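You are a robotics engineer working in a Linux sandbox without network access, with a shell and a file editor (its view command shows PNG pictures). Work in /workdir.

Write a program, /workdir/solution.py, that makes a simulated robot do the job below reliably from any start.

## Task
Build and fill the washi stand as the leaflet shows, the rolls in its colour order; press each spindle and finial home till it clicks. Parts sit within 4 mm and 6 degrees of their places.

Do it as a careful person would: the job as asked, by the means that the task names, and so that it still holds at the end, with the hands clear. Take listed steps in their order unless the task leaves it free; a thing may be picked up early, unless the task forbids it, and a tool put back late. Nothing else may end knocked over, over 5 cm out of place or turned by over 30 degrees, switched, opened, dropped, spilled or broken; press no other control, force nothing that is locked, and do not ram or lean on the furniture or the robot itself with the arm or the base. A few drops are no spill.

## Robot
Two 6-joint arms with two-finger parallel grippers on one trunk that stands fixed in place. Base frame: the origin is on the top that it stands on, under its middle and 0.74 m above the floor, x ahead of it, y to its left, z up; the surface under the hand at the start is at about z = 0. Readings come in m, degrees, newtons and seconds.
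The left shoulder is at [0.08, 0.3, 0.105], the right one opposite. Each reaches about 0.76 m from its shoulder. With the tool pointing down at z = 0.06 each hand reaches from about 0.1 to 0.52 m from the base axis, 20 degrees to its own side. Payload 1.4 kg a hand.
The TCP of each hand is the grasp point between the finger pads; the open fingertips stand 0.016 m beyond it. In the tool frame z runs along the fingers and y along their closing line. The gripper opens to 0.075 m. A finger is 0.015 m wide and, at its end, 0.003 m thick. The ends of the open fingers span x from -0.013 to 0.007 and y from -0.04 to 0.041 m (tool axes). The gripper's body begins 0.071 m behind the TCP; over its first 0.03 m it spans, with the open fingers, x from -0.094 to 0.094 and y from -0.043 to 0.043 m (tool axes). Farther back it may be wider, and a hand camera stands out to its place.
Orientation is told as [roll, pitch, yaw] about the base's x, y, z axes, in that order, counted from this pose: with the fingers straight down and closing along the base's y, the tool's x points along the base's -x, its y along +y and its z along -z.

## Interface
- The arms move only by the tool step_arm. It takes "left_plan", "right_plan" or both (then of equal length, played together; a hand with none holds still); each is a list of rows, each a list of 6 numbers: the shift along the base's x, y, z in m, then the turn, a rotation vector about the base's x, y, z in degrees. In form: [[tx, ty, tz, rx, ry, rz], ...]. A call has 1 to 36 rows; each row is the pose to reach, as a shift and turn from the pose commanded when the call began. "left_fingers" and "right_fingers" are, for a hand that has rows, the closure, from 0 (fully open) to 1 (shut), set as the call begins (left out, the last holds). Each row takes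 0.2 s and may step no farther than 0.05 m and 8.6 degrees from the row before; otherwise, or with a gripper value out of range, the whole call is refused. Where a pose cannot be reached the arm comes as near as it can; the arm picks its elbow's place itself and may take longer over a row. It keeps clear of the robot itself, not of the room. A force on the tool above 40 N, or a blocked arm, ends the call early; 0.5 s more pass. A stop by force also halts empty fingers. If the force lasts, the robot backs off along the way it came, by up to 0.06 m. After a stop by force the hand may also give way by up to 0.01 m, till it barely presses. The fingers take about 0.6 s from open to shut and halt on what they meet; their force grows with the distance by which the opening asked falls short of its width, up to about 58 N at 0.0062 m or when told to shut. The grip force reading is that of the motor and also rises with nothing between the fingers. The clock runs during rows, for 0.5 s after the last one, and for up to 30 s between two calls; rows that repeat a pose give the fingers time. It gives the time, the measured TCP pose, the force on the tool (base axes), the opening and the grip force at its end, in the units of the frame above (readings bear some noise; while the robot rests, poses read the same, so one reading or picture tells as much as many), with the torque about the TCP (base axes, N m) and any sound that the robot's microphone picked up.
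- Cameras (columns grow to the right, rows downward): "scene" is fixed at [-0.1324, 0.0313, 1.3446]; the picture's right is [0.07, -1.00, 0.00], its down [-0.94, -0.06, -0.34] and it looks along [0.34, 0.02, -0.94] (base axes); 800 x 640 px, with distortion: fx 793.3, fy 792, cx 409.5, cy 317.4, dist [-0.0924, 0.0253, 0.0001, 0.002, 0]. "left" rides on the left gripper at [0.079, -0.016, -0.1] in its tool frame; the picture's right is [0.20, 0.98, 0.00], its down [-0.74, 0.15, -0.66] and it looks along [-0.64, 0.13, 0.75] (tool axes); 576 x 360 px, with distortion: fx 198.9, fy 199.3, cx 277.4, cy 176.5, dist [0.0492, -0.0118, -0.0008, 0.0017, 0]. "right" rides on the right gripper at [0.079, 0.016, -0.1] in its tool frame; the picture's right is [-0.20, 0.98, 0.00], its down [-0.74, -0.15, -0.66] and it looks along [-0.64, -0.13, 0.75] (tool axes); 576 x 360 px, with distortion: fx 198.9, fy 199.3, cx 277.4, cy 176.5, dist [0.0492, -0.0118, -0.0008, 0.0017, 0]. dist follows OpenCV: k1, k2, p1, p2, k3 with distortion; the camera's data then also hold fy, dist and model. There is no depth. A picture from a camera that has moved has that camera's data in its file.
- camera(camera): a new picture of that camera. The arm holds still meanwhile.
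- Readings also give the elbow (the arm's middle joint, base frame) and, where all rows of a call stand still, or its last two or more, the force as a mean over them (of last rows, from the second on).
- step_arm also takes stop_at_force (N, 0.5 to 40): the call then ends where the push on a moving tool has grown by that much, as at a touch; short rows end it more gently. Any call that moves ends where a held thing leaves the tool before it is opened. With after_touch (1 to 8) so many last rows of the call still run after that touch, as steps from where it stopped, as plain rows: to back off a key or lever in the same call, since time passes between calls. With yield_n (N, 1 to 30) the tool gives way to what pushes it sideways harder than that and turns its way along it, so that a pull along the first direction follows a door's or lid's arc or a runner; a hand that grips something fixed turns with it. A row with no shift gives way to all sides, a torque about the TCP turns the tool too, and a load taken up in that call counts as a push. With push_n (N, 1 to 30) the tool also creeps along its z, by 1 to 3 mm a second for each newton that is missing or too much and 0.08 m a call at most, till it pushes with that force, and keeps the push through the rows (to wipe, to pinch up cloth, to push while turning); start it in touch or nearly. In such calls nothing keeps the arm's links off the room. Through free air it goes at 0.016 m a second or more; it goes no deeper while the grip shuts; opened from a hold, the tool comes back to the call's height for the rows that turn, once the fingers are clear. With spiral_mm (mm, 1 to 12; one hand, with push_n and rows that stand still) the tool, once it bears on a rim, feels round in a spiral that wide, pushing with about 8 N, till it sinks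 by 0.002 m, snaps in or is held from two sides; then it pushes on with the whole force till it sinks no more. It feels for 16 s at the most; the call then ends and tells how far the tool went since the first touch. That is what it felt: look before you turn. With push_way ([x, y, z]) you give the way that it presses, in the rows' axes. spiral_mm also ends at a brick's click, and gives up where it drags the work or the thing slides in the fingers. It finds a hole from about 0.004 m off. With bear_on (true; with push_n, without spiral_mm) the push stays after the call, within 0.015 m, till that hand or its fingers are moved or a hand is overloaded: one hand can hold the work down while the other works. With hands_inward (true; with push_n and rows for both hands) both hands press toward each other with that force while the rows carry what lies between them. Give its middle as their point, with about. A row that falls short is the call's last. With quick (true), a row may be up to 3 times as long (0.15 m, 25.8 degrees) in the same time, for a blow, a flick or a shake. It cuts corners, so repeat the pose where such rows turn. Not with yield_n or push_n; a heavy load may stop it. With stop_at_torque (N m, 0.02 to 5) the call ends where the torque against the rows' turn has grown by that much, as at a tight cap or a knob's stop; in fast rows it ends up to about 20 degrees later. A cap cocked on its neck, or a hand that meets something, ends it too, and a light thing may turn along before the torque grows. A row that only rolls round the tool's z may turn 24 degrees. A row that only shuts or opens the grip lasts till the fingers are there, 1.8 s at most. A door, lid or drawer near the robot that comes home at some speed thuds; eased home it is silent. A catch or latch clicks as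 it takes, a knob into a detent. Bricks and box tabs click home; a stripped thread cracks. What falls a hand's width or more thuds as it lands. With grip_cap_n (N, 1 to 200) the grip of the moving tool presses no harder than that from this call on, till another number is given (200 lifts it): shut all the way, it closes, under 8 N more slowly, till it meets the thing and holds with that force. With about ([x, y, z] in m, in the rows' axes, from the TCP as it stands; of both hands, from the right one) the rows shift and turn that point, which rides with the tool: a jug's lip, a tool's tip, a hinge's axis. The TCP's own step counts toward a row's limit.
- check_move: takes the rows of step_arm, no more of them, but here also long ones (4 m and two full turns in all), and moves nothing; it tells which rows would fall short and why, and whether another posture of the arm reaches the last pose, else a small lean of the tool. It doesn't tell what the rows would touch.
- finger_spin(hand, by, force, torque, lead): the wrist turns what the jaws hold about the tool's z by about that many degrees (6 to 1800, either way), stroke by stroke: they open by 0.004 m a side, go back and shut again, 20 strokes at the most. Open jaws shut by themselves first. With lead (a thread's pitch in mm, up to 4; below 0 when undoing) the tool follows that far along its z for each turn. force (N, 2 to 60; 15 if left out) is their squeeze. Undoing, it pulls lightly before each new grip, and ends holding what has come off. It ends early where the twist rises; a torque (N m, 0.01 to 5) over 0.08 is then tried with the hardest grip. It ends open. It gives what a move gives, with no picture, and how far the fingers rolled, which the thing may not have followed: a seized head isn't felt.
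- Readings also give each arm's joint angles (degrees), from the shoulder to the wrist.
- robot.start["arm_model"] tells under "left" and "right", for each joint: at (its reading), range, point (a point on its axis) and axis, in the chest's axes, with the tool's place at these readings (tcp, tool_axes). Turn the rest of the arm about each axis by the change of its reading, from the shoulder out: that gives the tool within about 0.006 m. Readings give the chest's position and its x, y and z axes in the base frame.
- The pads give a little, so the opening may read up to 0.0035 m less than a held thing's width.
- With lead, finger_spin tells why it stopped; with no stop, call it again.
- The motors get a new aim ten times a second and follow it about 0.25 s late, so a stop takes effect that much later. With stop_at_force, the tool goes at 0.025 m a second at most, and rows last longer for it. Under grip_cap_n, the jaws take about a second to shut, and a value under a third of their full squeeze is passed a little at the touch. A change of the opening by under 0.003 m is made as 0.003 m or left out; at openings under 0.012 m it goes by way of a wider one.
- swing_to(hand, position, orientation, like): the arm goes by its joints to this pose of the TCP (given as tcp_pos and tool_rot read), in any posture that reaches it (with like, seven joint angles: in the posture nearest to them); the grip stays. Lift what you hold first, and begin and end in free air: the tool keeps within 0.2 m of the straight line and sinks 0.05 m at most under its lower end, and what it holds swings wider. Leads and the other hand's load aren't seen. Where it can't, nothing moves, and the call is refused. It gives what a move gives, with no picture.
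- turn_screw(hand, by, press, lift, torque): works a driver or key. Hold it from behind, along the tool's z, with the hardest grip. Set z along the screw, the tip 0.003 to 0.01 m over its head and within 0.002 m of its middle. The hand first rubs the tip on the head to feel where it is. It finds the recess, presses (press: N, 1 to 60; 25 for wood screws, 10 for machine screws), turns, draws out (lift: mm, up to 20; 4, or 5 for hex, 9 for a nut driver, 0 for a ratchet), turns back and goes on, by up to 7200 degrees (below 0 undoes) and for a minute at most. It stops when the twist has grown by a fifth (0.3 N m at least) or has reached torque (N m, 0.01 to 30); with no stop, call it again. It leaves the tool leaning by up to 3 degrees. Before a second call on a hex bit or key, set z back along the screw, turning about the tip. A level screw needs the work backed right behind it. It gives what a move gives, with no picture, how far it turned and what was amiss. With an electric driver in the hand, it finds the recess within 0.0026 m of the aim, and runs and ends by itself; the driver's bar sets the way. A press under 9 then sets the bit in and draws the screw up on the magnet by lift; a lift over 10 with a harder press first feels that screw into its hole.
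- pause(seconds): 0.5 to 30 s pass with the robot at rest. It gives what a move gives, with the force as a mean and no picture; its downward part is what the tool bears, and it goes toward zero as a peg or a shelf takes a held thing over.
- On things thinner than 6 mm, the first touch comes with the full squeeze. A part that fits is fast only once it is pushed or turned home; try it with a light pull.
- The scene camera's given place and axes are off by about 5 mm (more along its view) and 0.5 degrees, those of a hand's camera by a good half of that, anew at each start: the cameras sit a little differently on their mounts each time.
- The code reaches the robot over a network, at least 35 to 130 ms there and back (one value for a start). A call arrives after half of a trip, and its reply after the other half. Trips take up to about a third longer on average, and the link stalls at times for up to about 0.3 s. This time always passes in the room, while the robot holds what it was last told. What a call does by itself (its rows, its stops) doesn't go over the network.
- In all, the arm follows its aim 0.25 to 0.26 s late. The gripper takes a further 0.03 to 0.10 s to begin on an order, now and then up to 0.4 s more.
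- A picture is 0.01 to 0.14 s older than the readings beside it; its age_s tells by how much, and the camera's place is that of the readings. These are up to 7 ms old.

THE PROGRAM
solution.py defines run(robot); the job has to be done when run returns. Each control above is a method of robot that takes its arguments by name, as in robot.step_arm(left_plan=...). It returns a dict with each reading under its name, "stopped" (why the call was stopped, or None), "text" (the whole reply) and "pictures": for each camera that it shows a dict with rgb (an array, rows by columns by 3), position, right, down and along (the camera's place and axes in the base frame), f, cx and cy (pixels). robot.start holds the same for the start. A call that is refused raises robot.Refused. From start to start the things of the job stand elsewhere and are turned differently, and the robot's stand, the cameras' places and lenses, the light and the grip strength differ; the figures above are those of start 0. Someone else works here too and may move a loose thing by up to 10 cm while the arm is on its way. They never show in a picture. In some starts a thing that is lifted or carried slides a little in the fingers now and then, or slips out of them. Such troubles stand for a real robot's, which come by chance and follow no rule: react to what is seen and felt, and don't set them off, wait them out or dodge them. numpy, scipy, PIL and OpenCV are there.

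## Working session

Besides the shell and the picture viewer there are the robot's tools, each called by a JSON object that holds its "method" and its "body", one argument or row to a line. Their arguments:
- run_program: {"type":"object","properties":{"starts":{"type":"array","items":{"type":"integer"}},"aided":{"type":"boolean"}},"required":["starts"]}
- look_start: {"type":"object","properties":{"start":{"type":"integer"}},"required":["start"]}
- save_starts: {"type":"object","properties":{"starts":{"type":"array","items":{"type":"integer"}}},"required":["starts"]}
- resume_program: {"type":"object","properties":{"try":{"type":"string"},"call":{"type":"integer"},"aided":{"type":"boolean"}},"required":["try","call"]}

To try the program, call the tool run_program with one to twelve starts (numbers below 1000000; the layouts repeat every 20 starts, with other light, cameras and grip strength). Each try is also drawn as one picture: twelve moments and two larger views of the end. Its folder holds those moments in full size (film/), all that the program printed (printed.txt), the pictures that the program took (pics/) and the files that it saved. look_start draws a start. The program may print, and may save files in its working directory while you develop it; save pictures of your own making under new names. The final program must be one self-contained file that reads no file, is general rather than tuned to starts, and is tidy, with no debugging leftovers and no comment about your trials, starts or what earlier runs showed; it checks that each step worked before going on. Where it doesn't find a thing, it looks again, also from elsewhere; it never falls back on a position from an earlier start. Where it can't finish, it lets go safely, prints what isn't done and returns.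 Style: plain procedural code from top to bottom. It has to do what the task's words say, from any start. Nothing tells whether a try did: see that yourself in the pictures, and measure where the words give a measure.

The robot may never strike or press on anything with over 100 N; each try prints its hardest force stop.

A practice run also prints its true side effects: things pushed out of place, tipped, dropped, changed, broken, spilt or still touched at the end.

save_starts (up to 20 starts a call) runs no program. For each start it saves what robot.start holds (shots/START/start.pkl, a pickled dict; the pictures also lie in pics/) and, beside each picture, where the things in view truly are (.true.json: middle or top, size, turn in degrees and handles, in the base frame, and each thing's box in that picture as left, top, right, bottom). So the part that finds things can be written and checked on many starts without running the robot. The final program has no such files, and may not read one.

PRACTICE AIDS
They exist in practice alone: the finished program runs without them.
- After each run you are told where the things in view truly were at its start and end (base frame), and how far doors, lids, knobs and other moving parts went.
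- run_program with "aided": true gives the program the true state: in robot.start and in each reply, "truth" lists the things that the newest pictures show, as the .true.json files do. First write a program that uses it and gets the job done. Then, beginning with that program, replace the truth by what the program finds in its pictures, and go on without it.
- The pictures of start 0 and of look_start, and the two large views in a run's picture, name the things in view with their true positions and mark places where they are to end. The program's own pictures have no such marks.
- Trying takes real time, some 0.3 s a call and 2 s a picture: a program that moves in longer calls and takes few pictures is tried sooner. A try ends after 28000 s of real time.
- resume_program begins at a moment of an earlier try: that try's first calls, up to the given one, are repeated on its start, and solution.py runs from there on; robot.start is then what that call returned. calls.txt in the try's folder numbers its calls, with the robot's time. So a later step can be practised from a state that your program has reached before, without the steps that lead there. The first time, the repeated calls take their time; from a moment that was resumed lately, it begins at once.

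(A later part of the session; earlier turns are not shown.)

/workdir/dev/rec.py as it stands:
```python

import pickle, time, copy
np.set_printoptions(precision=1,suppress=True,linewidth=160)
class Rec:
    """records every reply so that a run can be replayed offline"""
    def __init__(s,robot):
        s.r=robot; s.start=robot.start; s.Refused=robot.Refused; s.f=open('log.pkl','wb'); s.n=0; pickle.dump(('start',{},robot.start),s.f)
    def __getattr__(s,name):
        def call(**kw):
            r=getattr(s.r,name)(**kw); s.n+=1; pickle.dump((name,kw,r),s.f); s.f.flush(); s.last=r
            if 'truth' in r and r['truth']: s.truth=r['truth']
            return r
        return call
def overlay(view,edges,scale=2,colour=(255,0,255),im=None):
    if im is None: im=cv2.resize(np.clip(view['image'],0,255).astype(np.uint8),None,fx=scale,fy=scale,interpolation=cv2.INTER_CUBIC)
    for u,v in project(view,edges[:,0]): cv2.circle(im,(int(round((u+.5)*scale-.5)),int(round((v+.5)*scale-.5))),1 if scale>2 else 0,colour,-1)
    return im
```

{"method": "resume_program", "body": {
  "try": "017_start56",
  "call": 376
}}

```text
start 56: the program ran to its end; ended at 753 s after 2707 calls; force stops 0; side effects: none; picture: runs/021_start56/film.png
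truly, at the start (base frame, m): pink washi roll middle [0.364, -0.186, 0.015], turned -105.0 degrees; red washi roll middle [0.145, -0.042, 0.012], turned 133.0 degrees; orange washi roll middle [0.113, -0.19, 0.008], turned -66.0 degrees; yellow washi roll middle [0.152, 0.115, 0.013], turned 69.0 degrees; green washi roll middle [0.451, -0.294, 0.015], turned -77.0 degrees; teal washi roll middle [0.334, -0.028, 0.015], turned -26.0 degrees; blue washi roll middle [0.374, 0.257, 0.011], turned -58.0 degrees; purple washi roll middle [0.214, -0.424, 0.015], turned -78.0 degrees; black washi roll middle [0.036, -0.175, 0.008], turned -8.0 degrees; white washi roll middle [0.334, 0.107, 0.015], turned -163.0 degrees; short beech spindle middle [0.464, -0.062, 0.02], turned 180.0 degrees; walnut finial middle [0.448, 0.253, 0.015], turned -73.0 degrees; medium beech spindle middle [0.394, 0.089, 0.02], turned 171.0 degrees; walnut finial middle [0.292, -0.489, 0.012], turned -148.0 degrees; tall beech spindle middle [0.425, -0.1, 0.06], turned 90.0 degrees; walnut finial middle [0.357, 0.04, 0.019], turned 11.0 degrees
truly, at the end (base frame, m): pink washi roll middle [0.246, -0.021, 0.037], turned 75.0 degrees; red washi roll middle [0.245, -0.022, 0.052], turned 85.0 degrees; orange washi roll middle [0.245, -0.101, 0.037], turned 65.0 degrees; yellow washi roll middle [0.246, -0.101, 0.052], turned -122.0 degrees; green washi roll middle [0.244, -0.101, 0.067], turned -176.0 degrees; teal washi roll middle [0.246, -0.177, 0.037], turned -66.0 degrees; blue washi roll middle [0.244, -0.177, 0.052], turned -162.0 degrees; purple washi roll middle [0.244, -0.179, 0.067], turned -35.0 degrees; black washi roll middle [0.036, -0.175, 0.008], turned -8.0 degrees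; white washi roll middle [0.334, 0.107, 0.015], turned -163.0 degrees; short beech spindle middle [0.245, -0.022, 0.044], turned -170.0 degrees; walnut finial middle [0.448, 0.253, 0.015], turned -73.0 degrees; medium beech spindle middle [0.245, -0.1, 0.051], turned -165.0 degrees; walnut finial middle [0.292, -0.489, 0.012], turned -148.0 degrees; tall beech spindle middle [0.245, -0.178, 0.066], turned 99.0 degrees; walnut finial middle [0.357, 0.04, 0.019], turned 11.0 degrees
2700
```

```bash
cd /workdir; wc -l src/*.py; cat dev/build.sh; cat src/30_arms.py
```

```text
  275 src/10_geometry.py
  252 src/20_edges.py
  182 src/30_arms.py
  332 src/35_finding.py
  245 src/40_motion.py
  164 src/50_grips.py
  371 src/60_handling.py
  105 src/70_run.py
 1926 total
cd /workdir; cat src/*.py dev/rec.py dev/trace.py $@ > solution.py; python3 -m pyflakes solution.py 2>/dev/null | head; python3 -c "import runpy; runpy.run_path('solution.py')"
# ---------------------------------------------------------------- what is known

world = {'board': None, 'base': None,      # their poses
         'parts': {},                       # the pose of each part that has been found
         'fitted': [],                      # the parts that are on the stand for good
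         'handled': set(),                  # the parts that have been gripped
         'last seen': {},                   # where parts went missing
         'mirages': [],                     # where parts seemed to be, but were not
         'bad grips': [],                   # hands and tool poses that did not get hold of a part
         'clicked': False,                  # whether the part in hand has clicked
         'hand': None,                      # the hand that worked last
         'grey': {}}                        # the mat's colour to each camera
arms = {}

# An arm's errors: joint zeros, tool turn and shift, foot shift and sag, which stay, and the
# play of the joints and the tool, which changes with every move.
LASTING = np.r_[np.radians([1, 1.5, 1.5, 2.5, 2.5, 2.5, 0.4, 0.4, 0.4]), [0.008] * 6, 0.02, 0.02]
PASSING = np.r_[np.radians([0.15, 0.15, 0.2, 0.3, 0.3, 0.3]), [0.0008] * 3]


def note_pose(hand, read):
    """Take in the pose that a hand reads; what was known of its play fades as it moves."""
    joints, sizes = arm_joints(hand, read), np.r_[LASTING, PASSING]
    arm = arms.setdefault(hand, {'joints': joints, 'errors': 0 * sizes, 'doubt': np.diag(sizes**2),
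                                 'holds': None, 'trued': False})
    kept = np.ones(len(sizes))
    kept[len(LASTING):] = np.exp(-np.abs(joints - arm['joints']).max() / 0.1 - 0.05)
    arm.update(read=read, joints=joints, errors=arm['errors'] * kept,
               doubt=arm['doubt'] * np.outer(kept, kept) + np.diag((1 - kept**2) * sizes**2))


def take_readings(reply):
    world['clicked'] |= any(word in str(reply.get('heard')) for word in ('snap', 'click'))
    for hand in SIDE:
        if hand + '_tcp_pos' in reply:
            axes = Rotation.from_euler('xyz', reply[hand + '_tool_rot'], degrees=True).as_matrix()
            note_pose(hand, frame(reply[hand + '_tcp_pos'], axes @ TOOL_DOWN))
            arms[hand].update(opening=reply[hand + '_width'], force=np.array(reply[hand + '_wrist_force']))
    return reply


def true_tool(hand, joints=None, errors=None):
    """Where the tool truly is when the joints read like this (left out: now)."""
    joints = arms[hand]['joints'] if joints is None else joints
    errors = arms[hand]['errors'] if errors is None else errors
    zeros, twist, shift, foot, sag, play, slack = np.split(errors, [6, 9, 12, 15, 17, 23])
    points = arm_chain(hand, joints)[1][..., :2]
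    levers = np.linalg.norm(points[..., -1:, :] - points[..., :2, :], axis=-1) - 0.25
    tool = arm_chain(hand, joints + zeros + play + (sag * levers) @ np.eye(6)[1:3])[0]
    return frame(foot + slack) @ tool @ frame(shift, turn(twist))


def joints_for(hand, tool):
    """The joint readings at which the tool truly has this pose."""
    joints = arm_joints(hand, tool)
    for _ in range(4):
        joints = arm_joints(hand, tool @ inverse(true_tool(hand, joints))
                            @ arm_chain(hand, joints)[0])
    return joints


def as_read(hand, tool):
    """About the pose that a hand reads when it truly has this one."""
    return tool @ inverse(true_tool(hand, arm_joints(hand, tool))) @ tool


def seat_of(size):
    """The pose of a spindle that is home in the base."""
    return world['base'] @ frame([0, HOLE_AT[size], BASE_TOP])


def rack_pose(aside):
    """The pose of a spindle that stands in the rack, so far from its middle."""
    return world['board'] @ frame([RACK_AHEAD, aside, RACK_TOP])


def place_of(name):
    """A part's pose on the finished stand, and how far above that it comes clear."""
    for size in SPINDLES:
        if name == size:
            return seat_of(size), TENON
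        if name == FINIALS[size]:
            return raised(seat_of(size), BODY[size]), STUD
        if name in ROLLS[size]:
            below = ROLLS[size].index(name) * ROLL_H
            return raised(seat_of(size), below + ROLL_H / 2), BODY[size] + STUD - below


def loose_parts():
    return [name for name in PARTS if name not in world['fitted'] + held_parts()]


def missing_parts():
    return [name for name in loose_parts() if name not in world['parts']]


def held_parts():
    return [arm['holds'][0] for arm in arms.values() if arm['holds']]


def table_solids(but=()):
    """The board with its rack, the base and the parts that are not in a hand."""
    solids = [slab(world['board'], BOARD_HALF, MAT_TOP), slab(world['base'], BASE_HALF, BASE_TOP),
              slab(world['board'] @ frame([RACK_AHEAD, 0, 0]), RACK_HALF, RACK_TOP)]
    for name, pose in world['parts'].items():
        if name not in but and name not in held_parts():
            solids += part_solids(name, pose)
    return solids


def furniture():
    """The leaflet, the camera mast and the arms' feet."""
    leaflet = [(LEAFLET_AHEAD + x, y, z) for y in (-0.24, 0.24)
               for x, z in [(-0.003, 0), (0.138, 0.27), (0.3, 0.27), (0.3, 0)]]
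    feet = [solid for y in (0.3, -0.3) for solid in
            (rod(np.array([0.06, y, 0]), np.array([0.06, y, 0.14]), 0.048),
             slab(frame([0.06, y, 0]), (0.036, 0.1), 0.02))]
    return feet + [hull(place(world['board'], leaflet)), rod(0 * UP, 0.04 * UP, 0.05),
                   rod(0 * UP, 0.09 * UP, 0.04), rod(0 * UP, np.array([-0.1, 0, 0.7]), 0.03)]


def arm_solids(hand, tool=None):
    tool = true_tool(hand) if tool is None else tool
    links = arm_chain(hand, arm_joints(hand, tool))[1]
    return ([rod(a - 0.04 * unit(b - a), b + 0.04 * unit(b - a), 0.045) for a, b in zip(links, links[1:])]
            + [box(tool, (-0.097, -0.065, -0.19), (0.01, 0.065, 0.02)),
               box(tool, (0, -0.04, -0.135), (0.11, 0.04, -0.08))])


def fit_mount(view, hand):
    """Find the camera's true pose on the tool from the outline of the fingers in its picture."""
    given = inverse(arms[hand]['read']) @ view['camera']
    chains = [(chain + [0, arms[hand]['opening'] / 2, 0]) * [1, side, 1]
              for side in (1, -1) for chain in (FINGER_FRONT, FINGER_BACK)]
    outline = np.vstack([line(a, b)[2:-2] for chain in chains for a, b in zip(chain, chain[1:])])
    result = fit(dict(view, camera=given), lambda motion: carried(motion, outline),
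                 given[:3, 3], spread_of(0.3, 3))
    arms[hand].update(given=given, mount=inverse(result['motion']) @ given)


def settle_view(view, hand):
    """Fit a hand camera's picture to the board and the stand, and learn from the misfit."""
    arm = arms[hand]

    def aim():
        view['tool'] = true_tool(hand)
        view['camera'] = view['tool'] @ arm['mount']
        view['blockers'] = (gripper_solids(view['tool'], arm['opening']) + furniture()
                            + arm_solids(OTHER[hand]))
        if arm['holds']:
            view['blockers'] += part_solids(arm['holds'][0], view['tool'] @ arm['holds'][1])

    aim()
    tool, eye = view['tool'], view['camera'][:3, 3]
    slopes = np.column_stack([difference(true_tool(hand, errors=arm['errors'] + 1e-5 * row), tool)
                              for row in np.eye(len(arm['errors']))]) / 1e-5
    spread = slopes @ arm['doubt'] @ slopes.T
    outline = np.vstack([board_outline(world['board']), stand_outline(eye)])
    solids = table_solids()

    def edges_after(motion):
        back = inverse(motion)
        moved = dict(view, camera=back @ view['camera'], blockers=[])
        edges = carried(motion, visible_edges(moved, outline, solids))
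        return edges[~hidden(edges[:, 0], eye, view['blockers'], 0.0015)]

    result = fit(view, edges_after, tool[:3, 3], spread)
    if result['share'] < 0.55 and result['count'] > 150:
        wider = fit(view, edges_after, tool[:3, 3], 6 * spread)
        if wider['share'] > result['share'] + 0.15:
            result, spread, arm['doubt'] = wider, 6 * spread, 6 * arm['doubt']
    view['settled'] = result['share'] > 0.45 and result['count'] > 60
    if view['settled']:
        step = difference(inverse(result['motion']) @ tool, tool)
        gain = arm['doubt'] @ slopes.T @ np.linalg.inv(spread)
        left_over = np.linalg.inv(np.linalg.inv(spread) + result['told'] / 2)
        arm['errors'] = arm['errors'] + gain @ step
        arm['doubt'] = arm['doubt'] - gain @ (spread - left_over) @ gain.T
        aim()
    return view
```

```bash
cd /workdir; cat src/10_geometry.py; cat src/40_motion.py
```

```text
"""Build and fill the washi tape stand.

The scene camera finds the board and the loose parts.  Each hand camera is fitted to the
edges of the board and the stand, which also teaches the program how far the arm's readings
are off.  Every part is then looked at, picked, measured in the fingers, steered over its
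seat by eye, put on and checked.  Units are metres, radians where not said otherwise;
poses are 4 x 4 matrices.
"""
import cv2
import numpy as np
from scipy.spatial import ConvexHull
from scipy.spatial.transform import Rotation

# ---------------------------------------------------------------- the job and its things

SPINDLES = ['short', 'medium', 'tall']          # from the robot's left to its right
ROLLS = {'short': ['pink', 'red'],              # the leaflet's colour order, bottom first
         'medium': ['orange', 'yellow', 'green'],
         'tall': ['teal', 'blue', 'purple', 'black', 'white']}
FINIALS = {'short': 'finial 1', 'medium': 'finial 2', 'tall': 'finial 3'}
PARTS = SPINDLES + [colour for size in SPINDLES for colour in ROLLS[size]] + list(FINIALS.values())

MAT_TOP, RACK_TOP, BASE_TOP = 0.007, 0.023, 0.029
BOARD_HALF, RACK_HALF, BASE_HALF = (0.16, 0.34), (0.0225, 0.105), (0.042, 0.12)
MAT_RIM, RACK_AHEAD, BASE_AHEAD, LEAFLET_AHEAD = 0.0047, 0.105, -0.075, 0.172
HOLE_AT = {'short': 0.078, 'medium': 0.0, 'tall': -0.078}
TENON_R = {'short': 0.005, 'medium': 0.0065, 'tall': 0.008}
BODY = {'short': 0.034, 'medium': 0.049, 'tall': 0.079}
TENON, STUD, STUD_R, SPINDLE_R = 0.015, 0.01, 0.005, 0.0127
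ROLL_R, ROLL_BORE, ROLL_H = 0.0214, 0.0145, 0.015
FINIAL_R, FINIAL_H = 0.017, 0.023

# Each part is turned about its z axis.  Sections: (from z, to z, radius there, radius there).
SECTIONS = {'roll': [(-ROLL_H / 2, ROLL_H / 2, ROLL_R, ROLL_R)],
            'finial': [(0, 0.016, FINIAL_R, FINIAL_R), (0.016, FINIAL_H, FINIAL_R, 0.008)]}
for size in SPINDLES:
    PROFILE = [(-TENON, TENON_R[size] - 0.0015), (0.0015 - TENON, TENON_R[size]), (0, TENON_R[size]),
               (0, SPINDLE_R), (BODY[size] - 0.003, SPINDLE_R), (BODY[size], SPINDLE_R - 0.003),
               (BODY[size], STUD_R), (BODY[size] + STUD - 0.001, STUD_R), (BODY[size] + STUD, STUD_R - 0.001)]
    SECTIONS[size] = [(z0, z1, r0, r1) for (z0, r0), (z1, r1) in zip(PROFILE, PROFILE[1:]) if z1 > z0]

# ---------------------------------------------------------------- the robot

SIDE, OTHER = {'left': 1, 'right': -1}, {'left': 'right', 'right': 'left'}
UPPER_ARM, FOREARM, WRIST, HAND, CRANK, ELBOW_BEND = 0.264, 0.2522, 0.0741, 0.1662, 0.044, 0.2403
JOINT_LOW = np.radians([-148, -88, 2, -88, -88, -118])
JOINT_HIGH = np.radians([148, 118, 175, 88, 88, 118])
JOINT_STIFFNESS = np.array([80, 80, 80, 10, 10, 10])        # N m per radian
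FULL_OPENING, CAMERA_R = 0.075, 0.022
TOOL_DOWN = np.diag([-1.0, 1.0, -1.0])
# A finger's outline as its camera sees it, in the tool frame with y counted from the pad.
FINGER_FRONT = np.array([(6.2, 1.8, 19), (6.2, 7.5, -11.3), (6.2, 24, -50.5)]) / 1000
FINGER_BACK = np.array([(-5, -0.5, 16), (-52, 2.2, -36.5)]) / 1000

UP = np.array([0.0, 0.0, 1.0])


class Failed(Exception):
    """A step did not work; the text says why."""


# ---------------------------------------------------------------- poses

def unit(v):
    return v / (np.linalg.norm(v, axis=-1, keepdims=True) + 1e-12)


def turn(vector):
    vector = np.array(vector, float)
    return Rotation.from_rotvec(vector.reshape(-1, 3)).as_matrix().reshape(vector.shape + (3,))


def turn_of(matrix):
    return Rotation.from_matrix(matrix[..., :3, :3]).as_rotvec()


def spin(axis, angle):
    return turn(np.multiply.outer(angle, np.eye(3)[axis]))


def frame(position, axes=np.eye(3)):
    position, axes = np.asarray(position, float), np.asarray(axes, float)
    pose = np.zeros(np.broadcast_shapes(position.shape[:-1], axes.shape[:-2]) + (4, 4))
    pose[..., :3, :3], pose[..., :3, 3], pose[..., 3, 3] = axes, position, 1
    return pose


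def frame_along(position, axis):
    x = unit(np.cross(axis, [0, 1, 0] if abs(axis[1]) < 0.8 else [1, 0, 0]))
    return frame(position, np.column_stack([x, np.cross(unit(axis), x), unit(axis)]))


def inverse(pose):
    return np.linalg.inv(pose)


def place(pose, points):
    """Points given in a frame (or in a stack of frames), in the world."""
    points = np.asarray(points, float)
    if pose.ndim == 2:
        return points @ pose[:3, :3].T + pose[:3, 3]
    return points @ np.swapaxes(pose[..., :3, :3], -1, -2) + pose[..., None, :3, 3]


def raised(pose, height):
    return frame(np.multiply.outer(height, UP)) @ pose


def nudge(step, pivot):
    """The motion that turns by step[:3] about the pivot and then shifts by step[3:]."""
    axes = turn(step[:3])
    return frame(pivot - axes @ pivot + step[3:], axes)


def difference(pose, other):
    """The step that nudges the other pose, about its own origin, onto this one."""
    return np.r_[turn_of(pose[:3, :3] @ other[:3, :3].T), pose[:3, 3] - other[:3, 3]]


def apart(pose, other):
    return np.linalg.norm(pose[:3, 3] - other[:3, 3])


def tool_axes(heading, tilt):
    """Fingers down, camera behind them; then tilted so that they point along the heading."""
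    return spin(2, heading) @ spin(1, -np.asarray(tilt, float)) @ TOOL_DOWN


# ---------------------------------------------------------------- arm kinematics

def arm_chain(hand, joints):
    """The tool's pose, and the shoulder, elbow and the two wrist points."""
    swing, shoulder, elbow, pitch, yaw, roll = np.moveaxis(joints, -1, 0)
    plane = spin(2, swing)
    points = [np.array([0.06, 0.3 * SIDE[hand], 0.105]) + 0.02 * plane[..., 0]]
    for length, slope in [(UPPER_ARM, shoulder), (FOREARM, shoulder + elbow - ELBOW_BEND),
                          (WRIST, shoulder + elbow + pitch)]:
        link = plane @ spin(1, slope)
        points.append(points[-1] + length * link[..., 2])
    axes = link @ spin(0, -yaw) @ spin(2, roll)
    tool = frame(points[-1] + HAND * axes[..., 2] + CRANK * axes[..., 0], axes)
    return tool, np.stack(points, -2)


def arm_joints(hand, tool):
    """Joint angles for a tool pose; the elbow comes out straight where it is too far."""
    x, z = tool[..., :3, 0], tool[..., :3, 2]
    wrist = tool[..., :3, 3] - HAND * z - CRANK * x - [0.06, 0.3 * SIDE[hand], 0.105]
    swing = np.arctan2(wrist[..., 1], wrist[..., 0])
    plane = spin(2, swing)
    yaw = np.arcsin(np.clip((z * plane[..., 1]).sum(-1), -1, 1))
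    slope = np.arctan2((z * plane[..., 0]).sum(-1), z[..., 2]) % (2 * np.pi)
    out = np.hypot(wrist[..., 0], wrist[..., 1]) - 0.02 - WRIST * np.sin(slope)
    up = wrist[..., 2] - WRIST * np.cos(slope)
    bend = np.arccos(np.clip((out**2 + up**2 - UPPER_ARM**2 - FOREARM**2)
                             / (2 * UPPER_ARM * FOREARM), -1, 1))
    shoulder = np.arctan2(out, up) - np.arctan2(FOREARM * np.sin(bend),
                                                UPPER_ARM + FOREARM * np.cos(bend))
    unrolled = (plane @ spin(1, slope))[..., 0]
    roll = np.arctan2((x * np.cross(z, unrolled)).sum(-1), (x * unrolled).sum(-1))
    elbow = bend + ELBOW_BEND
    return np.stack([swing, shoulder, elbow, slope - shoulder - elbow, yaw, roll], -1)


def joint_torques(hand, tool, point):
    """What each joint has to bring up for the tool to press down with 1 N at a point that it carries."""
    joints, local = arm_joints(hand, tool), inverse(tool) @ np.r_[point, 1]
    heights = [(arm_chain(hand, joints + 1e-5 * row)[0][..., 2, :] * local).sum(-1) for row in np.eye(6)]
    return (np.stack(heights, -1) - (arm_chain(hand, joints)[0][..., 2, :] * local).sum(-1)[..., None]) / -1e-5


def joint_room(joints):
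    """Degrees left to the nearest joint limit or to a nearly straight elbow."""
    room = np.minimum(joints - JOINT_LOW, JOINT_HIGH - joints).min(-1)
    return np.degrees(np.minimum(room, joints[..., 2] - ELBOW_BEND - 0.3))


# ---------------------------------------------------------------- solids
# A solid is ('hull', planes) or ('turned', pose, sections, bore radius).

def hull(points):
    return ('hull', np.unique(ConvexHull(points).equations.round(9), axis=0))


def box(pose, low, high):
    return hull(place(pose, [(x, y, z) for x in (low[0], high[0]) for y in (low[1], high[1])
                             for z in (low[2], high[2])]))


def slab(pose, half, top):
    return box(pose, (-half[0], -half[1], -0.05), (half[0], half[1], top))


def rod(start, end, radius):
    return ('turned', frame_along(start, end - start), [(0, np.linalg.norm(end - start), radius, radius)], 0)


def kind_of(name):
    return name if name in SPINDLES else 'finial' if name in FINIALS.values() else 'roll'


def width_of(name):
    return 2 * max(section[2] for section in SECTIONS[kind_of(name)])


def part_solids(name, pose):
    return [('turned', pose, SECTIONS[kind_of(name)], ROLL_BORE if kind_of(name) == 'roll' else 0)]


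def distance_to(points, solids):
    """For each point, about how far it lies outside the nearest solid."""
    nearest = np.full(points.shape[:-1], 1.0)
    for solid in solids:
        if solid[0] == 'hull':
            nearest = np.minimum(nearest, (points @ solid[1][:, :3].T + solid[1][:, 3]).max(-1))
            continue
        _, pose, sections, _ = solid
        local = (points - pose[:3, 3]) @ pose[:3, :3]
        out = np.hypot(local[..., 0], local[..., 1])
        for z0, z1, r0, r1 in sections:
            if z1 - z0 > 0.002:
                across, along = out - max(r0, r1), np.abs(local[..., 2] - (z0 + z1) / 2) - (z1 - z0) / 2
                nearest = np.minimum(nearest, np.where((across > 0) & (along > 0), np.hypot(across, along),
                                                       np.maximum(across, along)))
    return nearest


def hidden(points, eye, solids, grow):
    """Which points the solids, grown by so much, hide from the eye."""
    covered = np.zeros(len(points), bool)
    for solid in solids:
        if solid[0] == 'hull':
            outside = points @ solid[1][:, :3].T + solid[1][:, 3] - grow
            rate = (eye - points) @ solid[1][:, :3].T + 1e-12
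            enter = np.where(rate < 0, -outside / rate, 0).max(1, initial=0)
            leave = np.where(rate > 0, -outside / rate, 1).min(1, initial=1)
            covered |= enter < leave
            continue
        _, pose, sections, bore = solid
        start, way = (points - pose[:3, 3]) @ pose[:3, :3], (eye - points) @ pose[:3, :3] + 1e-9
        speed = np.hypot(way[:, 0], way[:, 1])
        nearest = -(start[:, :2] * way[:, :2]).sum(1) / speed**2
        miss = np.hypot(*(start + nearest[:, None] * way).T[:2])
        if not (miss < np.max(sections, 0)[2:].max() + grow).any():
            continue
        # Along each ray: where it enters and leaves a section's slab, and where it cuts deepest.
        z0, z1, r0, r1 = np.array(sections).T[..., None]
        ends = (np.array([z0 - grow * (z0 == z0[0]), z1 + grow * (z1 == z1[-1])]) - start[:, 2]) / way[:, 2]
        enter, leave = np.maximum(ends.min(0), 0), np.minimum(ends.max(0), 1)
        taper = (r1 - r0) / (z1 - z0)
        widening = taper * way[:, 2]
        deepest = nearest + widening * miss / speed / np.sqrt(np.maximum(speed**2 - widening**2, 1e-14))
        along = np.array([enter, leave, np.clip(deepest, enter, leave)])
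        out = np.hypot(miss, (along - nearest) * speed)
        within = out[2] < r0 + taper * (start[:, 2] + along[2] * way[:, 2] - z0) + grow
        covered |= ((enter < leave) & within & (out.max(0) > (bore - grow if bore else -1))).any(0)
    return covered


def gripper_pieces(opening):
    """Corners of the convex pieces of fingers and palm, in the tool frame."""
    tip = [(6.5, 0, 19), (6.5, 2.5, 19), (-5, 0, 16), (-5, 2.5, 16)]
    middle = [(6.5, 0, -11), (6.5, 7.5, -11), (-28, 0, -11), (-28, 4, -11)]
    knee = [(6.5, 0, -51), (6.5, 25, -51), (-64, 0, -51), (-64, 12, -51)]
    root = [(6.5, 0, -70), (6.5, 25, -70), (-94, 0, -66), (-94, 20, -66)]
    pieces = [(np.array(a + b) / 1000 + [0, opening / 2, 0]) * [1, side, 1] for side in (1, -1)
              for a, b in [(tip, middle), (middle, knee), (knee, root)]]
    palm = [(x, y, z) for x in (-94, 6.5) for y in (-47, 47) for z in (-59, -105)]
    return pieces + [np.array(palm) / 1000]


def gripper_solids(tool, opening):
    return [hull(place(tool, piece)) for piece in gripper_pieces(opening)]


# ---------------------------------------------------------------- keeping clear

def skin(corners, spacing):
    """Points spread over the surface of a convex piece."""
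    points = []
    for triangle in corners[ConvexHull(corners).simplices]:
        count = int(np.linalg.norm(triangle - triangle[[1, 2, 0]], axis=1).max() / 0.002) + 1
        points += [np.array([a, b, count - a - b]) @ triangle / count
                   for a in range(count + 1) for b in range(count + 1 - a)]
    kept, points = list(corners), np.array(points)
    gaps = np.linalg.norm(points[:, None] - corners, axis=-1).min(1)
    while gaps.max() > spacing:
        kept.append(points[gaps.argmax()])
        gaps = np.minimum(gaps, np.linalg.norm(points - kept[-1], axis=1))
    return np.array(kept)


FINGER_SKIN = np.vstack([skin(piece, spacing) for piece, spacing
                         in zip(gripper_pieces(0), (0.005, 0.007, 0.011))])
PALM_SKIN = skin(gripper_pieces(0)[-1], 0.018)


def hand_balls(hand, opening, holds=None):
    """The hand, its camera and what it holds, as balls (x, y, z, radius) in the tool frame."""
    finger = FINGER_SKIN + [0, opening / 2, 0]
    points = np.vstack([finger, finger * [1, -1, 1], PALM_SKIN])
    if holds:
        rims = [circle(z * UP, r)[::6, 0] for z0, z1, r0, r1 in SECTIONS[kind_of(holds[0])]
                for z, r in zip(np.linspace(z0, z1, 4), np.linspace(r0, r1, 4))]
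        points = np.vstack([points, place(holds[1], np.vstack(rims))])
    camera = np.array([0.086, -0.017 * SIDE[hand], -0.106])
    stalk = [np.r_[point, 0.01] for point in np.linspace([0, 0, -0.1], camera, 5)]
    motor = [(-CRANK, 0, z, 0.04) for z in (-0.12, -0.15, -0.18)]
    return np.vstack([np.column_stack([points, np.zeros(len(points))]), stalk, motor,
                      np.r_[camera, CAMERA_R]])


def room_solids(hand, other_tool=None):
    """All that a hand has to keep clear of beside the known things of the job."""
    table = ('hull', np.array([[0, 0, 1.0, 0]]))
    unknown = [rack_pose(0)] if 'tall' in missing_parts() else []
    return ([table] + furniture() + arm_solids(OTHER[hand], other_tool)
            + [solid for pose in unknown for solid in part_solids('tall', pose)])


def guard_gap(hand, tools):
    """For each tool pose, how much nearer to its own body the robot would let the hand come."""
    balls = np.array([(x, side * y, z, radius) for side in (1, -1) for x, y, z, radius
                      in [(-4, 36, -1, 23), (-7, 47, -61, 28), (-71, 39, -68, 38)]]
                     + [(82, -19 * SIDE[hand], -119, 25)]) / 1000
    tools = as_read(hand, tools)
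    points = place(tools, balls[:, :3])
    own = arm_chain(hand, arm_joints(hand, tools))[1][..., None, :, :]
    other = arm_chain(OTHER[hand], parked_joints(OTHER[hand]))[1]
    rods = [(links[..., 0, :], links[..., 1, :], 0.04) for links in (own, other)]
    rods += [(0 * UP, 0.035 * UP, 0.046), (0 * UP, 0.11 * UP, 0.02)]
    for y in (0.3, -0.3):
        rods += [((0.066, y - 0.079, 0.037), (0.066, y + 0.079, 0.037), 0.03),
                 ((0.064, y, 0), (0.064, y, 0.136), 0.034)]
    gaps = []
    for start, end, radius in rods:
        way, out = np.subtract(end, start), points - start
        share = np.clip((out * way).sum(-1) / (way * way).sum(-1), 0, 1)
        gaps.append(np.linalg.norm(out - share[..., None] * way, axis=-1) - radius - balls[:, 3])
    return np.min(gaps, (0, -1))


def leeway(hand, tools):
    """Degrees left to the nearest joint limit, or less where the hand nears the robot's body."""
    return np.minimum(joint_room(arm_joints(hand, tools)), 4 + 600 * guard_gap(hand, tools))


def clearance(hand, tools, balls, solids):
    """For each tool pose, the least gap between the hand or its forearm and the solids."""
    if not len(tools):
        return np.zeros(0)
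    links = arm_chain(hand, arm_joints(hand, tools))[1]
    forearm = np.concatenate([np.linspace(links[:, 1], links[:, 2], 6, axis=1), links[:, 3:]], 1)
    points = np.concatenate([place(tools, balls[:, :3]), forearm], 1)
    return (distance_to(points, solids) - np.r_[balls[:, 3], [0.045] * 7]).min(1)


# ---------------------------------------------------------------- moving

def as_plan(hand, poses, origin=None):
    """The rows that take a hand through poses, as it would read them, from where it is or an origin."""
    origin = arms[hand]['read'] if origin is None else origin
    steps = np.array([difference(pose, origin) for pose in poses])
    return {hand + '_plan': np.hstack([steps[:, 3:], np.degrees(steps[:, :3])]).tolist()}


def step(robot, hand, poses, origin=None, **options):
    reply = take_readings(robot.step_arm(**as_plan(hand, poses, origin), **options))
    if arms[hand]['holds'] and arms[hand]['opening'] < arms[hand]['gripped'] - 0.005:
        lose(hand)
    return reply


def lose(hand):
    """Note that a part has left the fingers, and where."""
    name, held = arms[hand]['holds']
    arms[hand]['holds'] = None
    world['parts'].pop(name, None)
    world['last seen'][name] = middle_of(name, true_tool(hand) @ held)
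    raise Failed('it slipped from the fingers')


def closure(opening):
    return float(np.clip(1 - opening / FULL_OPENING, 0, 1))


def set_fingers(robot, hand, opening, force=200):
    return step(robot, hand, [arms[hand]['read']], grip_cap_n=force, **{hand + '_fingers': closure(opening)})


def in_strides(poses, stride):
    """So few of a dense run of poses that no row is much longer than the stride or 7 degrees."""
    turns = np.linalg.norm(turn_of(poses[1:, :3, :3] @ np.swapaxes(poses[:-1, :3, :3], 1, 2)), axis=1)
    shifts = np.linalg.norm(np.diff(poses[:, :3, 3], axis=0), axis=1)
    run = np.r_[0, np.cumsum(np.maximum(shifts / stride, turns / np.radians(7)))]
    count = int(run[-1]) + 1
    return poses[np.abs(run[:, None] - np.linspace(0, run[-1], count + 1)[1:]).argmin(0)]


def through(corners, count):
    return np.vstack([np.linspace(a, b, count) for a, b in zip(corners, corners[1:])])


def route(hand, goal, opening):
    """Joint angles to pass on a way to the goal that keeps clear of everything."""
    arm = arms[hand]
    start, end = arm_joints(hand, true_tool(hand)), arm_joints(hand, goal)
    balls = hand_balls(hand, max(opening, arm['opening']), arm['holds'])
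    solids = table_solids() + room_solids(hand)
    ends = np.array([true_tool(hand), goal])

    def gaps(tools):
        return np.minimum(clearance(hand, tools, balls, solids), guard_gap(hand, tools))

    at_ends = gaps(ends) - 0.003
    lift, chance = np.radians([0, -1, 0, 0, 0, 0]), np.random.default_rng(0)
    ways = [[start, start + a * lift, end + b * lift, end]
            for a in (0, 6, 12, 20, 30) for b in (0, 6, 12, 20, 30)]
    for scatter in chance.normal(size=(150, 6)) * [0.4, 0.3, 0.4, 0.4, 0.4, 0.4]:
        middle = np.clip((start + end) / 2 + 15 * lift + scatter, JOINT_LOW + 0.1, JOINT_HIGH - 0.1)
        ways.append([start, start + 8 * lift, middle, end + 8 * lift, end])
    ways.sort(key=lambda way: np.linalg.norm(np.diff(way, axis=0), axis=1).sum())
    for margin in (0.03, 0.015, 0.004):
        for way in ways:
            tools = in_strides(arm_chain(hand, through(way, 100))[0], 0.02)
            away = np.linalg.norm(tools[:, None, :3, 3] - ends[:, :3, 3], axis=-1)
            needed = np.minimum((at_ends + 0.15 * away).min(1), margin)
            if all((gaps(tools[k::3]) > needed[k::3]).all() for k in range(min(3, len(tools)))):
                return way
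    raise Failed(f'the {hand} arm has no clear way')


def readings_along(hand, way, count):
    """A dense run of the poses that a hand should read along a way."""
    joints = joints_for(hand, arm_chain(hand, through(way, count))[0])
    return arm_chain(hand, np.clip(joints, JOINT_LOW + 0.01, JOINT_HIGH - 0.01))[0]


def is_allowed(robot, hand, above, tool, opening):
    """Whether there is a way down to a tool pose on which the robot would not meet itself."""
    try:
        way = route(hand, above, opening) + [arm_joints(hand, tool)]
    except Failed:
        return False
    return 'would meet' not in robot.check_move(**as_plan(hand, readings_along(hand, way, 7)))['text']


def travel(robot, hand, goal, opening=None):
    """Take a hand through free air to a pose, first straight up if it is among things."""
    lifts = raised(true_tool(hand), np.arange(0, 0.13, 0.01))
    gaps = clearance(hand, lifts, hand_balls(hand, arms[hand]['opening'], arms[hand]['holds']),
                     table_solids() + room_solids(hand))
    clear = (np.minimum(gaps, 0.01) - (leeway(hand, lifts) < 0)).argmax()
    if clear:
        glide(robot, hand, lifts[clear])
    fingers = {} if opening is None else {hand + '_fingers': closure(opening)}
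    way = route(hand, goal, opening or arms[hand]['opening'])
    poses, origin = in_strides(readings_along(hand, way, 400), 0.04), arms[hand]['read']
    for rows in np.array_split(np.concatenate([poses, poses[-1:]]), len(poses) // 36 + 1):
        reply, origin = step(robot, hand, rows, origin, **fingers), rows[-1]
        if reply['stopped']:
            step(robot, hand, [arms[hand]['read']] * 3)
            raise Failed(f"the {hand} arm was stopped: {reply['stopped']}")
        if np.linalg.norm(difference(origin, arms[hand]['read'])[3:]) > 0.03:
            raise Failed(f'the {hand} arm did not get there')


def glide(robot, hand, goal, stride=0.02, **options):
    """Take a hand straight to a pose."""
    read = arms[hand]['read']
    change = difference(arm_chain(hand, joints_for(hand, goal))[0], read)
    count = int(max(np.linalg.norm(change[3:]) / stride, np.linalg.norm(change[:3]) / 0.1)) + 1
    shares = np.minimum(np.arange(1, min(count + 2, 37)) / count, 1)
    return step(robot, hand, [nudge(change * share, read[:3, 3]) @ read for share in shares], **options)


def settle(robot, hand, goal, within=0.001, tries=6):
    """Correct a hand's pose till the soft joints have brought it to the goal."""
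    for _ in range(tries):
        off = difference(goal, true_tool(hand))
        if np.linalg.norm(off[3:] * [1, 1, 0.6]) < within and np.linalg.norm(off[:3]) < 0.02:
            return
        glide(robot, hand, goal)


def shift(robot, hand, height):
    """Move a hand's command straight up or down, wherever the hand has got to."""
    count = int(abs(height) / 0.02) + 1
    return step(robot, hand, raised(arms[hand]['read'], height * np.minimum(np.arange(1, count + 2) / count, 1)))


def parked_joints(hand):
    """A drawn-in posture, swung away from the stand."""
    swing = SIDE[hand] * np.clip(0.3 + 3 * SIDE[hand] * world['board'][1, 3], 0.3, 0.9)
    return np.r_[swing, np.radians([-28, 118, 72, 0, 0])]


def parked(hand):
    return arm_chain(hand, parked_joints(hand))[0]


def park(robot, hand):
    if np.linalg.norm(difference(parked(hand), true_tool(hand))[3:]) > 0.03:
        travel(robot, hand, parked(hand))


def viewpoint(hand, spot, distance, swing=0.0):
    """A tool pose with room around it from which the hand's camera sees a spot, or None."""
    outward = np.arctan2(spot[1] - 0.3 * SIDE[hand], spot[0] - 0.06)
    turns, tilts, extra = np.mgrid[-0.9:0.91:0.3, -0.1:0.9:0.15, 0:0.13:0.04].reshape(3, -1)
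    tools = frame(spot, tool_axes(outward + swing + turns, tilts)) @ frame(np.outer(distance + extra, -UP))
    solids = table_solids() + room_solids(hand, parked(OTHER[hand]))
    gap = clearance(hand, tools, hand_balls(hand, FULL_OPENING), solids)
    possible = (leeway(hand, tools) > 10) & (gap > 0.035)
    neighbours = [solid for solid in table_solids()[3:] if distance_to(spot, [solid]) > 0.02]
    blocked = hidden((tools @ arms[hand]['mount'])[:, :3, 3], spot, neighbours, 0.015)
    cost = np.abs(turns) + np.abs(tilts - 0.2) + 8 * extra + blocked
    return tools[possible][cost[possible].argmin()] if possible.any() else None
```

```bash
cd /workdir; cat src/50_grips.py; cat src/70_run.py
```

```text
# ---------------------------------------------------------------- choosing a grip

PINCH = np.array([-0.003, 0, 0.0117])           # the point of the tool that goes on a part's axis
TURNS = frame(np.zeros(3), spin(2, np.radians(np.arange(0, 360, 10))))
LEANS = np.radians(np.r_[-140:-60:10, -60:61:5, 70:141:10])
WIDE, NARROW = 0.016, 0.008                     # how much wider than a part the fingers open
HOVER = 0.055


def grips_at(heights, leans, width, against):
    """Tool poses on a part: where on its axis, how far leaning from it, and what speaks against each."""
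    heights = np.broadcast_to(heights, leans.shape)
    return {'poses': frame(np.outer(heights, UP), tool_axes(0, leans)) @ frame(-PINCH),
            'width': width, 'against': against}


def peg_grips(shoulder, way, length, radius):
    """Grips on a spindle's tenon or stud that keep the fingers just off its shoulder."""
    corners = np.array([(6.5, 0, -30), (6.5, 0, 18), (-9, 0, 17), (-48, 0, -30)]) / 1000
    leans = LEANS[np.abs(np.cos(LEANS)) < 0.7]
    finger = (through(corners, 40) - PINCH) @ np.swapaxes(tool_axes(0, leans), 1, 2)
    back = -way * finger[..., 2]
    off = np.where(np.abs(finger[..., 0]) < SPINDLE_R, back, -1).max(1) + 0.002
    begins = off - np.where(np.abs(finger[..., 0]) < 0.001, back, -1).max(1)
    good = length - begins > 0.0065
    return grips_at(shoulder + way * off[good], leans[good], 2 * radius, 0.1 + 0.002 / (length - begins[good]))


def end_grips(name):
    """Grips on a spindle from end to end."""
    poses = frame(middle_of(name, np.eye(4)), spin(0, np.radians([90, -90]))) @ frame(-PINCH)
    return {'poses': poses, 'width': TENON + BODY[name] + STUD, 'against': 0.1}


def grip_sets(name):
    """The usual grips on a part, then others for tight spots; those on ends serve only to shift it."""
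    if name in SPINDLES:
        against = 0.2 * np.minimum(LEANS**2, 1)
        sets = [grips_at(min(0.7 * BODY[name], 0.048), LEANS, width_of(name), against),
                grips_at(0.4 * BODY[name], LEANS, width_of(name), against + 0.2), end_grips(name),
                peg_grips(0, -1, TENON, TENON_R[name]), peg_grips(BODY[name], 1, STUD, STUD_R)]
        return [grips for grips in sets if grips['width'] + NARROW < FULL_OPENING]
    tips = np.maximum(0.0053 * np.cos(LEANS) + 0.0095 * np.abs(np.sin(LEANS)), 0.005)
    lowest, against = SECTIONS[kind_of(name)][0][0] + 0.0022 + tips, 0.4 * np.minimum(LEANS**2, 1)
    return [grips_at(lowest, LEANS, width_of(name), against),
            grips_at(lowest + 0.003, LEANS, width_of(name), against + 0.25)]


def backed_off(tool, distance):
    """The tool drawn back as nearly upward as it can go in the plane of its fingers."""
    across = tool[..., :3, 1]
    return frame(distance * unit(UP - across[..., 2:] * across)) @ tool


def best_turns(hand, name, pose, grips, margins, rise):
    """For each grip on a part in this pose: the best tool pose round the part, its merit and opening.

    A merit near 1 is ample room for the joints and the hand, one below 0 is none.
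    """
    tools = pose @ TURNS @ grips['poses'][:, None]
    ends = np.array([tools, backed_off(tools, rise)])
    room = joint_room(arm_joints(hand, ends.reshape(-1, 4, 4))).reshape(ends.shape[:3]).min(0)
    possible = (room > 4) & (tools[..., 2, 2] < -0.45) & (np.abs(tools[..., 2, 1]) < 0.65)
    guard = np.zeros(room.shape)
    guard[possible] = guard_gap(hand, ends[:, possible]).min(0)
    possible &= guard > -0.012
    ease = (np.minimum(room / 14, 1) + room / 400 - 0.4 * np.abs(tools[..., 2, 1])
            - 60 * np.maximum(0.015 - guard, 0))
    for other, bad in world['bad grips']:
        ease -= 0.4 * (other == hand) * (np.linalg.norm((tools - bad) * [1, 1, 1, 15], axis=(-2, -1)) < 0.6)
    solids = table_solids(but=[name]) + room_solids(hand, parked(OTHER[hand]))
    merit, openings = np.full(room.shape, -1.0), np.zeros(room.shape)
    for margin in margins:
        balls = hand_balls(hand, grips['width'] + margin)
        balls[:, 3] += 0.03 * np.linalg.norm(balls[:, :3] * [1, 0, 1] - [0, 0, 0.017], axis=1)
        free = possible & (merit.max(1, keepdims=True) < np.maximum(ease - 0.25, 0.01))
        free[free] = clearance(hand, tools[free], balls, solids) > 0
        gap = np.minimum(*(clearance(hand, backed_off(tools[free], back), balls, solids)
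                           for back in (0.004, 0.018)))
        value = np.minimum(gap / 0.005, 1) + ease[free] - 1 - 0.2 * (margin != margins[0])
        value = np.where(gap > 0, np.maximum(value, 0.01 * np.exp(value)), -1)
        openings[free] = np.where(value > merit[free], grips['width'] + margin, openings[free])
        merit[free] = np.maximum(merit[free], value)
    best = np.arange(len(tools)), merit.argmax(1)
    return {'tools': tools[best], 'merit': merit[best], 'opening': openings[best]}


def ways_at(name, pose, grips, margins=(WIDE, NARROW), rise=HOVER):
    return {hand: best_turns(hand, name, pose, grips, margins, rise) for hand in SIDE}


def best_move(grips, taking, leaving, favoured=None):
    """The hand and grip that do best both where a part is taken and where it is left."""
    moves = []
    for hand in SIDE:
        merit = np.minimum(taking[hand]['merit'], leaving[hand]['merit'])
        merit = np.where(merit > 0, np.maximum(merit - grips['against'], merit / 100), -1)
        k = merit.argmax()
        moves.append({'hand': hand, 'merit': merit[k], 'tool': taking[hand]['tools'][k], 'rest': None,
                      'opening': taking[hand]['opening'][k], 'width': grips['width']})
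    return max(moves, key=lambda move: move['merit'] * (1.08 if move['hand'] == favoured else 1))


def free_poses(name):
    """Poses in which a part can rest on open, level ground; roomy ones near the stand first."""
    spots = np.mgrid[0.14:0.45:0.02, -0.3:0.31:0.02, 0:1].reshape(3, -1).T + [0, world['board'][1, 3], 0]
    spots[:, 2] = ground(spots)
    level = np.ptp(ground(spots[:, None] + circle(0 * UP, 0.035)[::10, 0]), axis=1) == 0
    gap = distance_to(spots + 0.015 * UP, table_solids(but=[name])[1:] + furniture())
    worth = np.minimum(gap, 0.08) + 4 * spots[:, 2] - 0.1 * np.linalg.norm(spots - seat_of('medium')[:3, 3] * [1, 0.5, 1], axis=1)
    chosen = []
    for k in np.argsort(-worth):
        if level[k] and gap[k] > 0.045 and all(np.linalg.norm(spots[k] - spot) > 0.05 for spot in chosen):
            chosen.append(spots[k])
    poses = resting_poses(name, False)[::2] + (resting_poses(name, True)[1:] if kind_of(name) == 'finial' else [])
    pairs = sorted(((a, b) for a in range(min(len(chosen), 12)) for b in range(len(poses))),
                   key=lambda pair: pair[0] // 3 + 9 * (pair[1] > 0 and name not in SPINDLES))
    return [frame(chosen[a]) @ poses[b] for a, b in pairs]


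def best_take(name, pose):
    """The merit of the best way to take hold of a part at all."""
    takings = [(grips, ways_at(name, pose, grips)) for grips in grip_sets(name)]
    return max(best_move(grips, taking, taking)['merit'] for grips, taking in takings)


def plan_move(name, favoured=None, aside=False):
    """How to take a part: straight to its place or, where no grip serves both, to a resting pose."""
    sets, (seat, rise) = grip_sets(name), place_of(name)
    takings, seatings, best = [], [], {'merit': -1}
    for grips in sets:
        takings.append(ways_at(name, world['parts'][name], grips))
        if grips['width'] == width_of(name) and not aside:
            seatings.append(ways_at(name, seat, grips, (NARROW,), rise + 0.015))
            best = max(best, best_move(grips, takings[-1], seatings[-1], favoured), key=lambda move: move['merit'])
            if best['merit'] > 0.4:
                return best
    reachable = [best_move(grips, taking, taking)['merit'] for grips, taking in zip(sets, takings)]
    for pose in free_poses(name) if max(reachable) > best['merit'] else []:
        onward = 1 if aside else best_move(sets[0], ways_at(name, pose, sets[0]), seatings[0])['merit']
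        for grips, taking, merit in zip(sets, takings, reachable):
            if min(merit, 0.5 * onward) > max(best['merit'], 0):
                move = best_move(grips, taking, ways_at(name, pose, grips, (NARROW,)), favoured)
                if min(move['merit'], 0.5 * onward) > best['merit']:
                    best = dict(move, merit=min(move['merit'], 0.5 * onward), rest=pose)
        if best['merit'] > min(0.35, 0.8 * max(reachable)):
            break
    return best


def centred(name, pose):
    """A part's pose in the tool frame once the closing fingers have squared it up."""
    squared = frame_along(0 * UP, pose[:3, 2] * ([0, 1, 0] if abs(pose[1, 2]) > 0.7 else [1, 0, 1]))
    return frame(middle_of(name, pose) * [1, 0, 1] - middle_of(name, squared)) @ squared


def tool_for(hand, pose, like):
    """The tool pose, near the given one, that brings the held part to this pose."""
    part = like @ arms[hand]['holds'][1]
    swing = np.cross(part[:3, 2], pose[:3, 2])
    swing = unit(swing) * np.arctan2(np.linalg.norm(swing), part[:3, 2] @ pose[:3, 2])
    return nudge(np.r_[swing, pose[:3, 3] - part[:3, 3]], part[:3, 3]) @ like




# ---------------------------------------------------------------- the job

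def press_home(robot, name, hand):
    """Press a part that sits in its place till it clicks, with a new grip where that is needed."""
    for again in range(3):
        if world['clicked']:
            break
        if name in held_parts() and (again or wrist_lever(hand, true_tool(hand), place_of(name)[0][:3, 3]) > 0.075):
            let_go(robot, hand, raised(place_of(name)[0], 0.002), 0.04)
        if name not in held_parts():
            hand = grip_to_press(robot, name)
        press(robot, hand)
    if not world['clicked']:
        raise Failed('it does not click')
    if name in held_parts():
        let_go(robot, hand, place_of(name)[0], 0.045)
    return hand


def make_room(robot, name):
    """If a part can hardly be gripped, deal first with the neighbour that is most in the way."""
    parts, gains = world['parts'], {}
    now = max(best_take(name, parts[name]), 0)
    for other in loose_parts() if now < 0.25 else []:
        if other != name and other in parts and apart(parts[other], parts[name]) < 0.16:
            there = parts[other]
            parts[other] = raised(there, 1)
            gains[other] = best_take(name, parts[name]) - now + 0.17 * (other == 'tall')
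            parts[other] = there
    other = max(gains, key=gains.get, default=None)
    if other is None or gains[other] < 0.2:
        return False
    if other == 'tall':                         # the spindles may go in in any order
        add_part(robot, other)
    else:
        locate(robot, other)
        put_down(robot, *take(robot, other, aside=True))
    return True


def free_hands(robot):
    for hand in SIDE:
        if arms[hand]['holds']:
            put_down(robot, hand)


def add_part(robot, name):
    """Get one part to its place and see it there, trying again when something goes wrong."""
    troubles, offered = [], False
    for _ in range(16):
        try:
            offered, hand = offered and name not in held_parts(), world['hand']
            free_hands(robot)
            offered = offered and is_on_stand(robot, name)
            if not offered:
                locate(robot, name)
                if (troubles or name in SPINDLES[:2]) and make_room(robot, name):
                    continue
                hand, rest = take(robot, name)
                if rest is not None:
                    put_down(robot, hand, rest)
                    continue
                offered = True
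                (thread_roll if kind_of(name) == 'roll' else start_in)(robot, hand)
            if kind_of(name) != 'roll':
                hand = press_home(robot, name, hand)
            if not (is_in_place(look(robot, hand), name) or is_on_stand(robot, name)):
                raise Failed('it is not seen in its place')
            world['fitted'].append(name)
            world['clicked'] = False
            return
        except (Failed, robot.Refused) as why:
            print(f'{name}: {why}')
            troubles.append(str(why))
            if troubles.count(str(why)) > 4:
                break
    raise Failed(f'{name} could not be put in its place')


def run(robot):
    take_readings(robot.start)
    for hand in SIDE:
        fit_mount(make_view(hand, robot.start['pictures'][hand]), hand)
    try:
        spot_parts(scene_view(robot.start['pictures']['scene']), PARTS, world['board'][:3, 3], 0.7)
        search(robot, PARTS)
    except (Failed, robot.Refused) as why:
        print(f'First survey: {why}')
    try:
        if 'scene camera' not in world:
            overview(robot)
        for name in PARTS:
            if name not in world['fitted']:
                add_part(robot, name)
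        print('The stand is built and filled.')
    except (Failed, robot.Refused) as why:
        print(f'Stopped: {why}. Not done:', ', '.join(name for name in PARTS if name not in world['fitted']))
    for hand in SIDE:
        try:
            free_hands(robot)
            park(robot, hand)
        except (Failed, robot.Refused) as why:
            print(f'The {hand} arm could not be drawn in: {why}')
```

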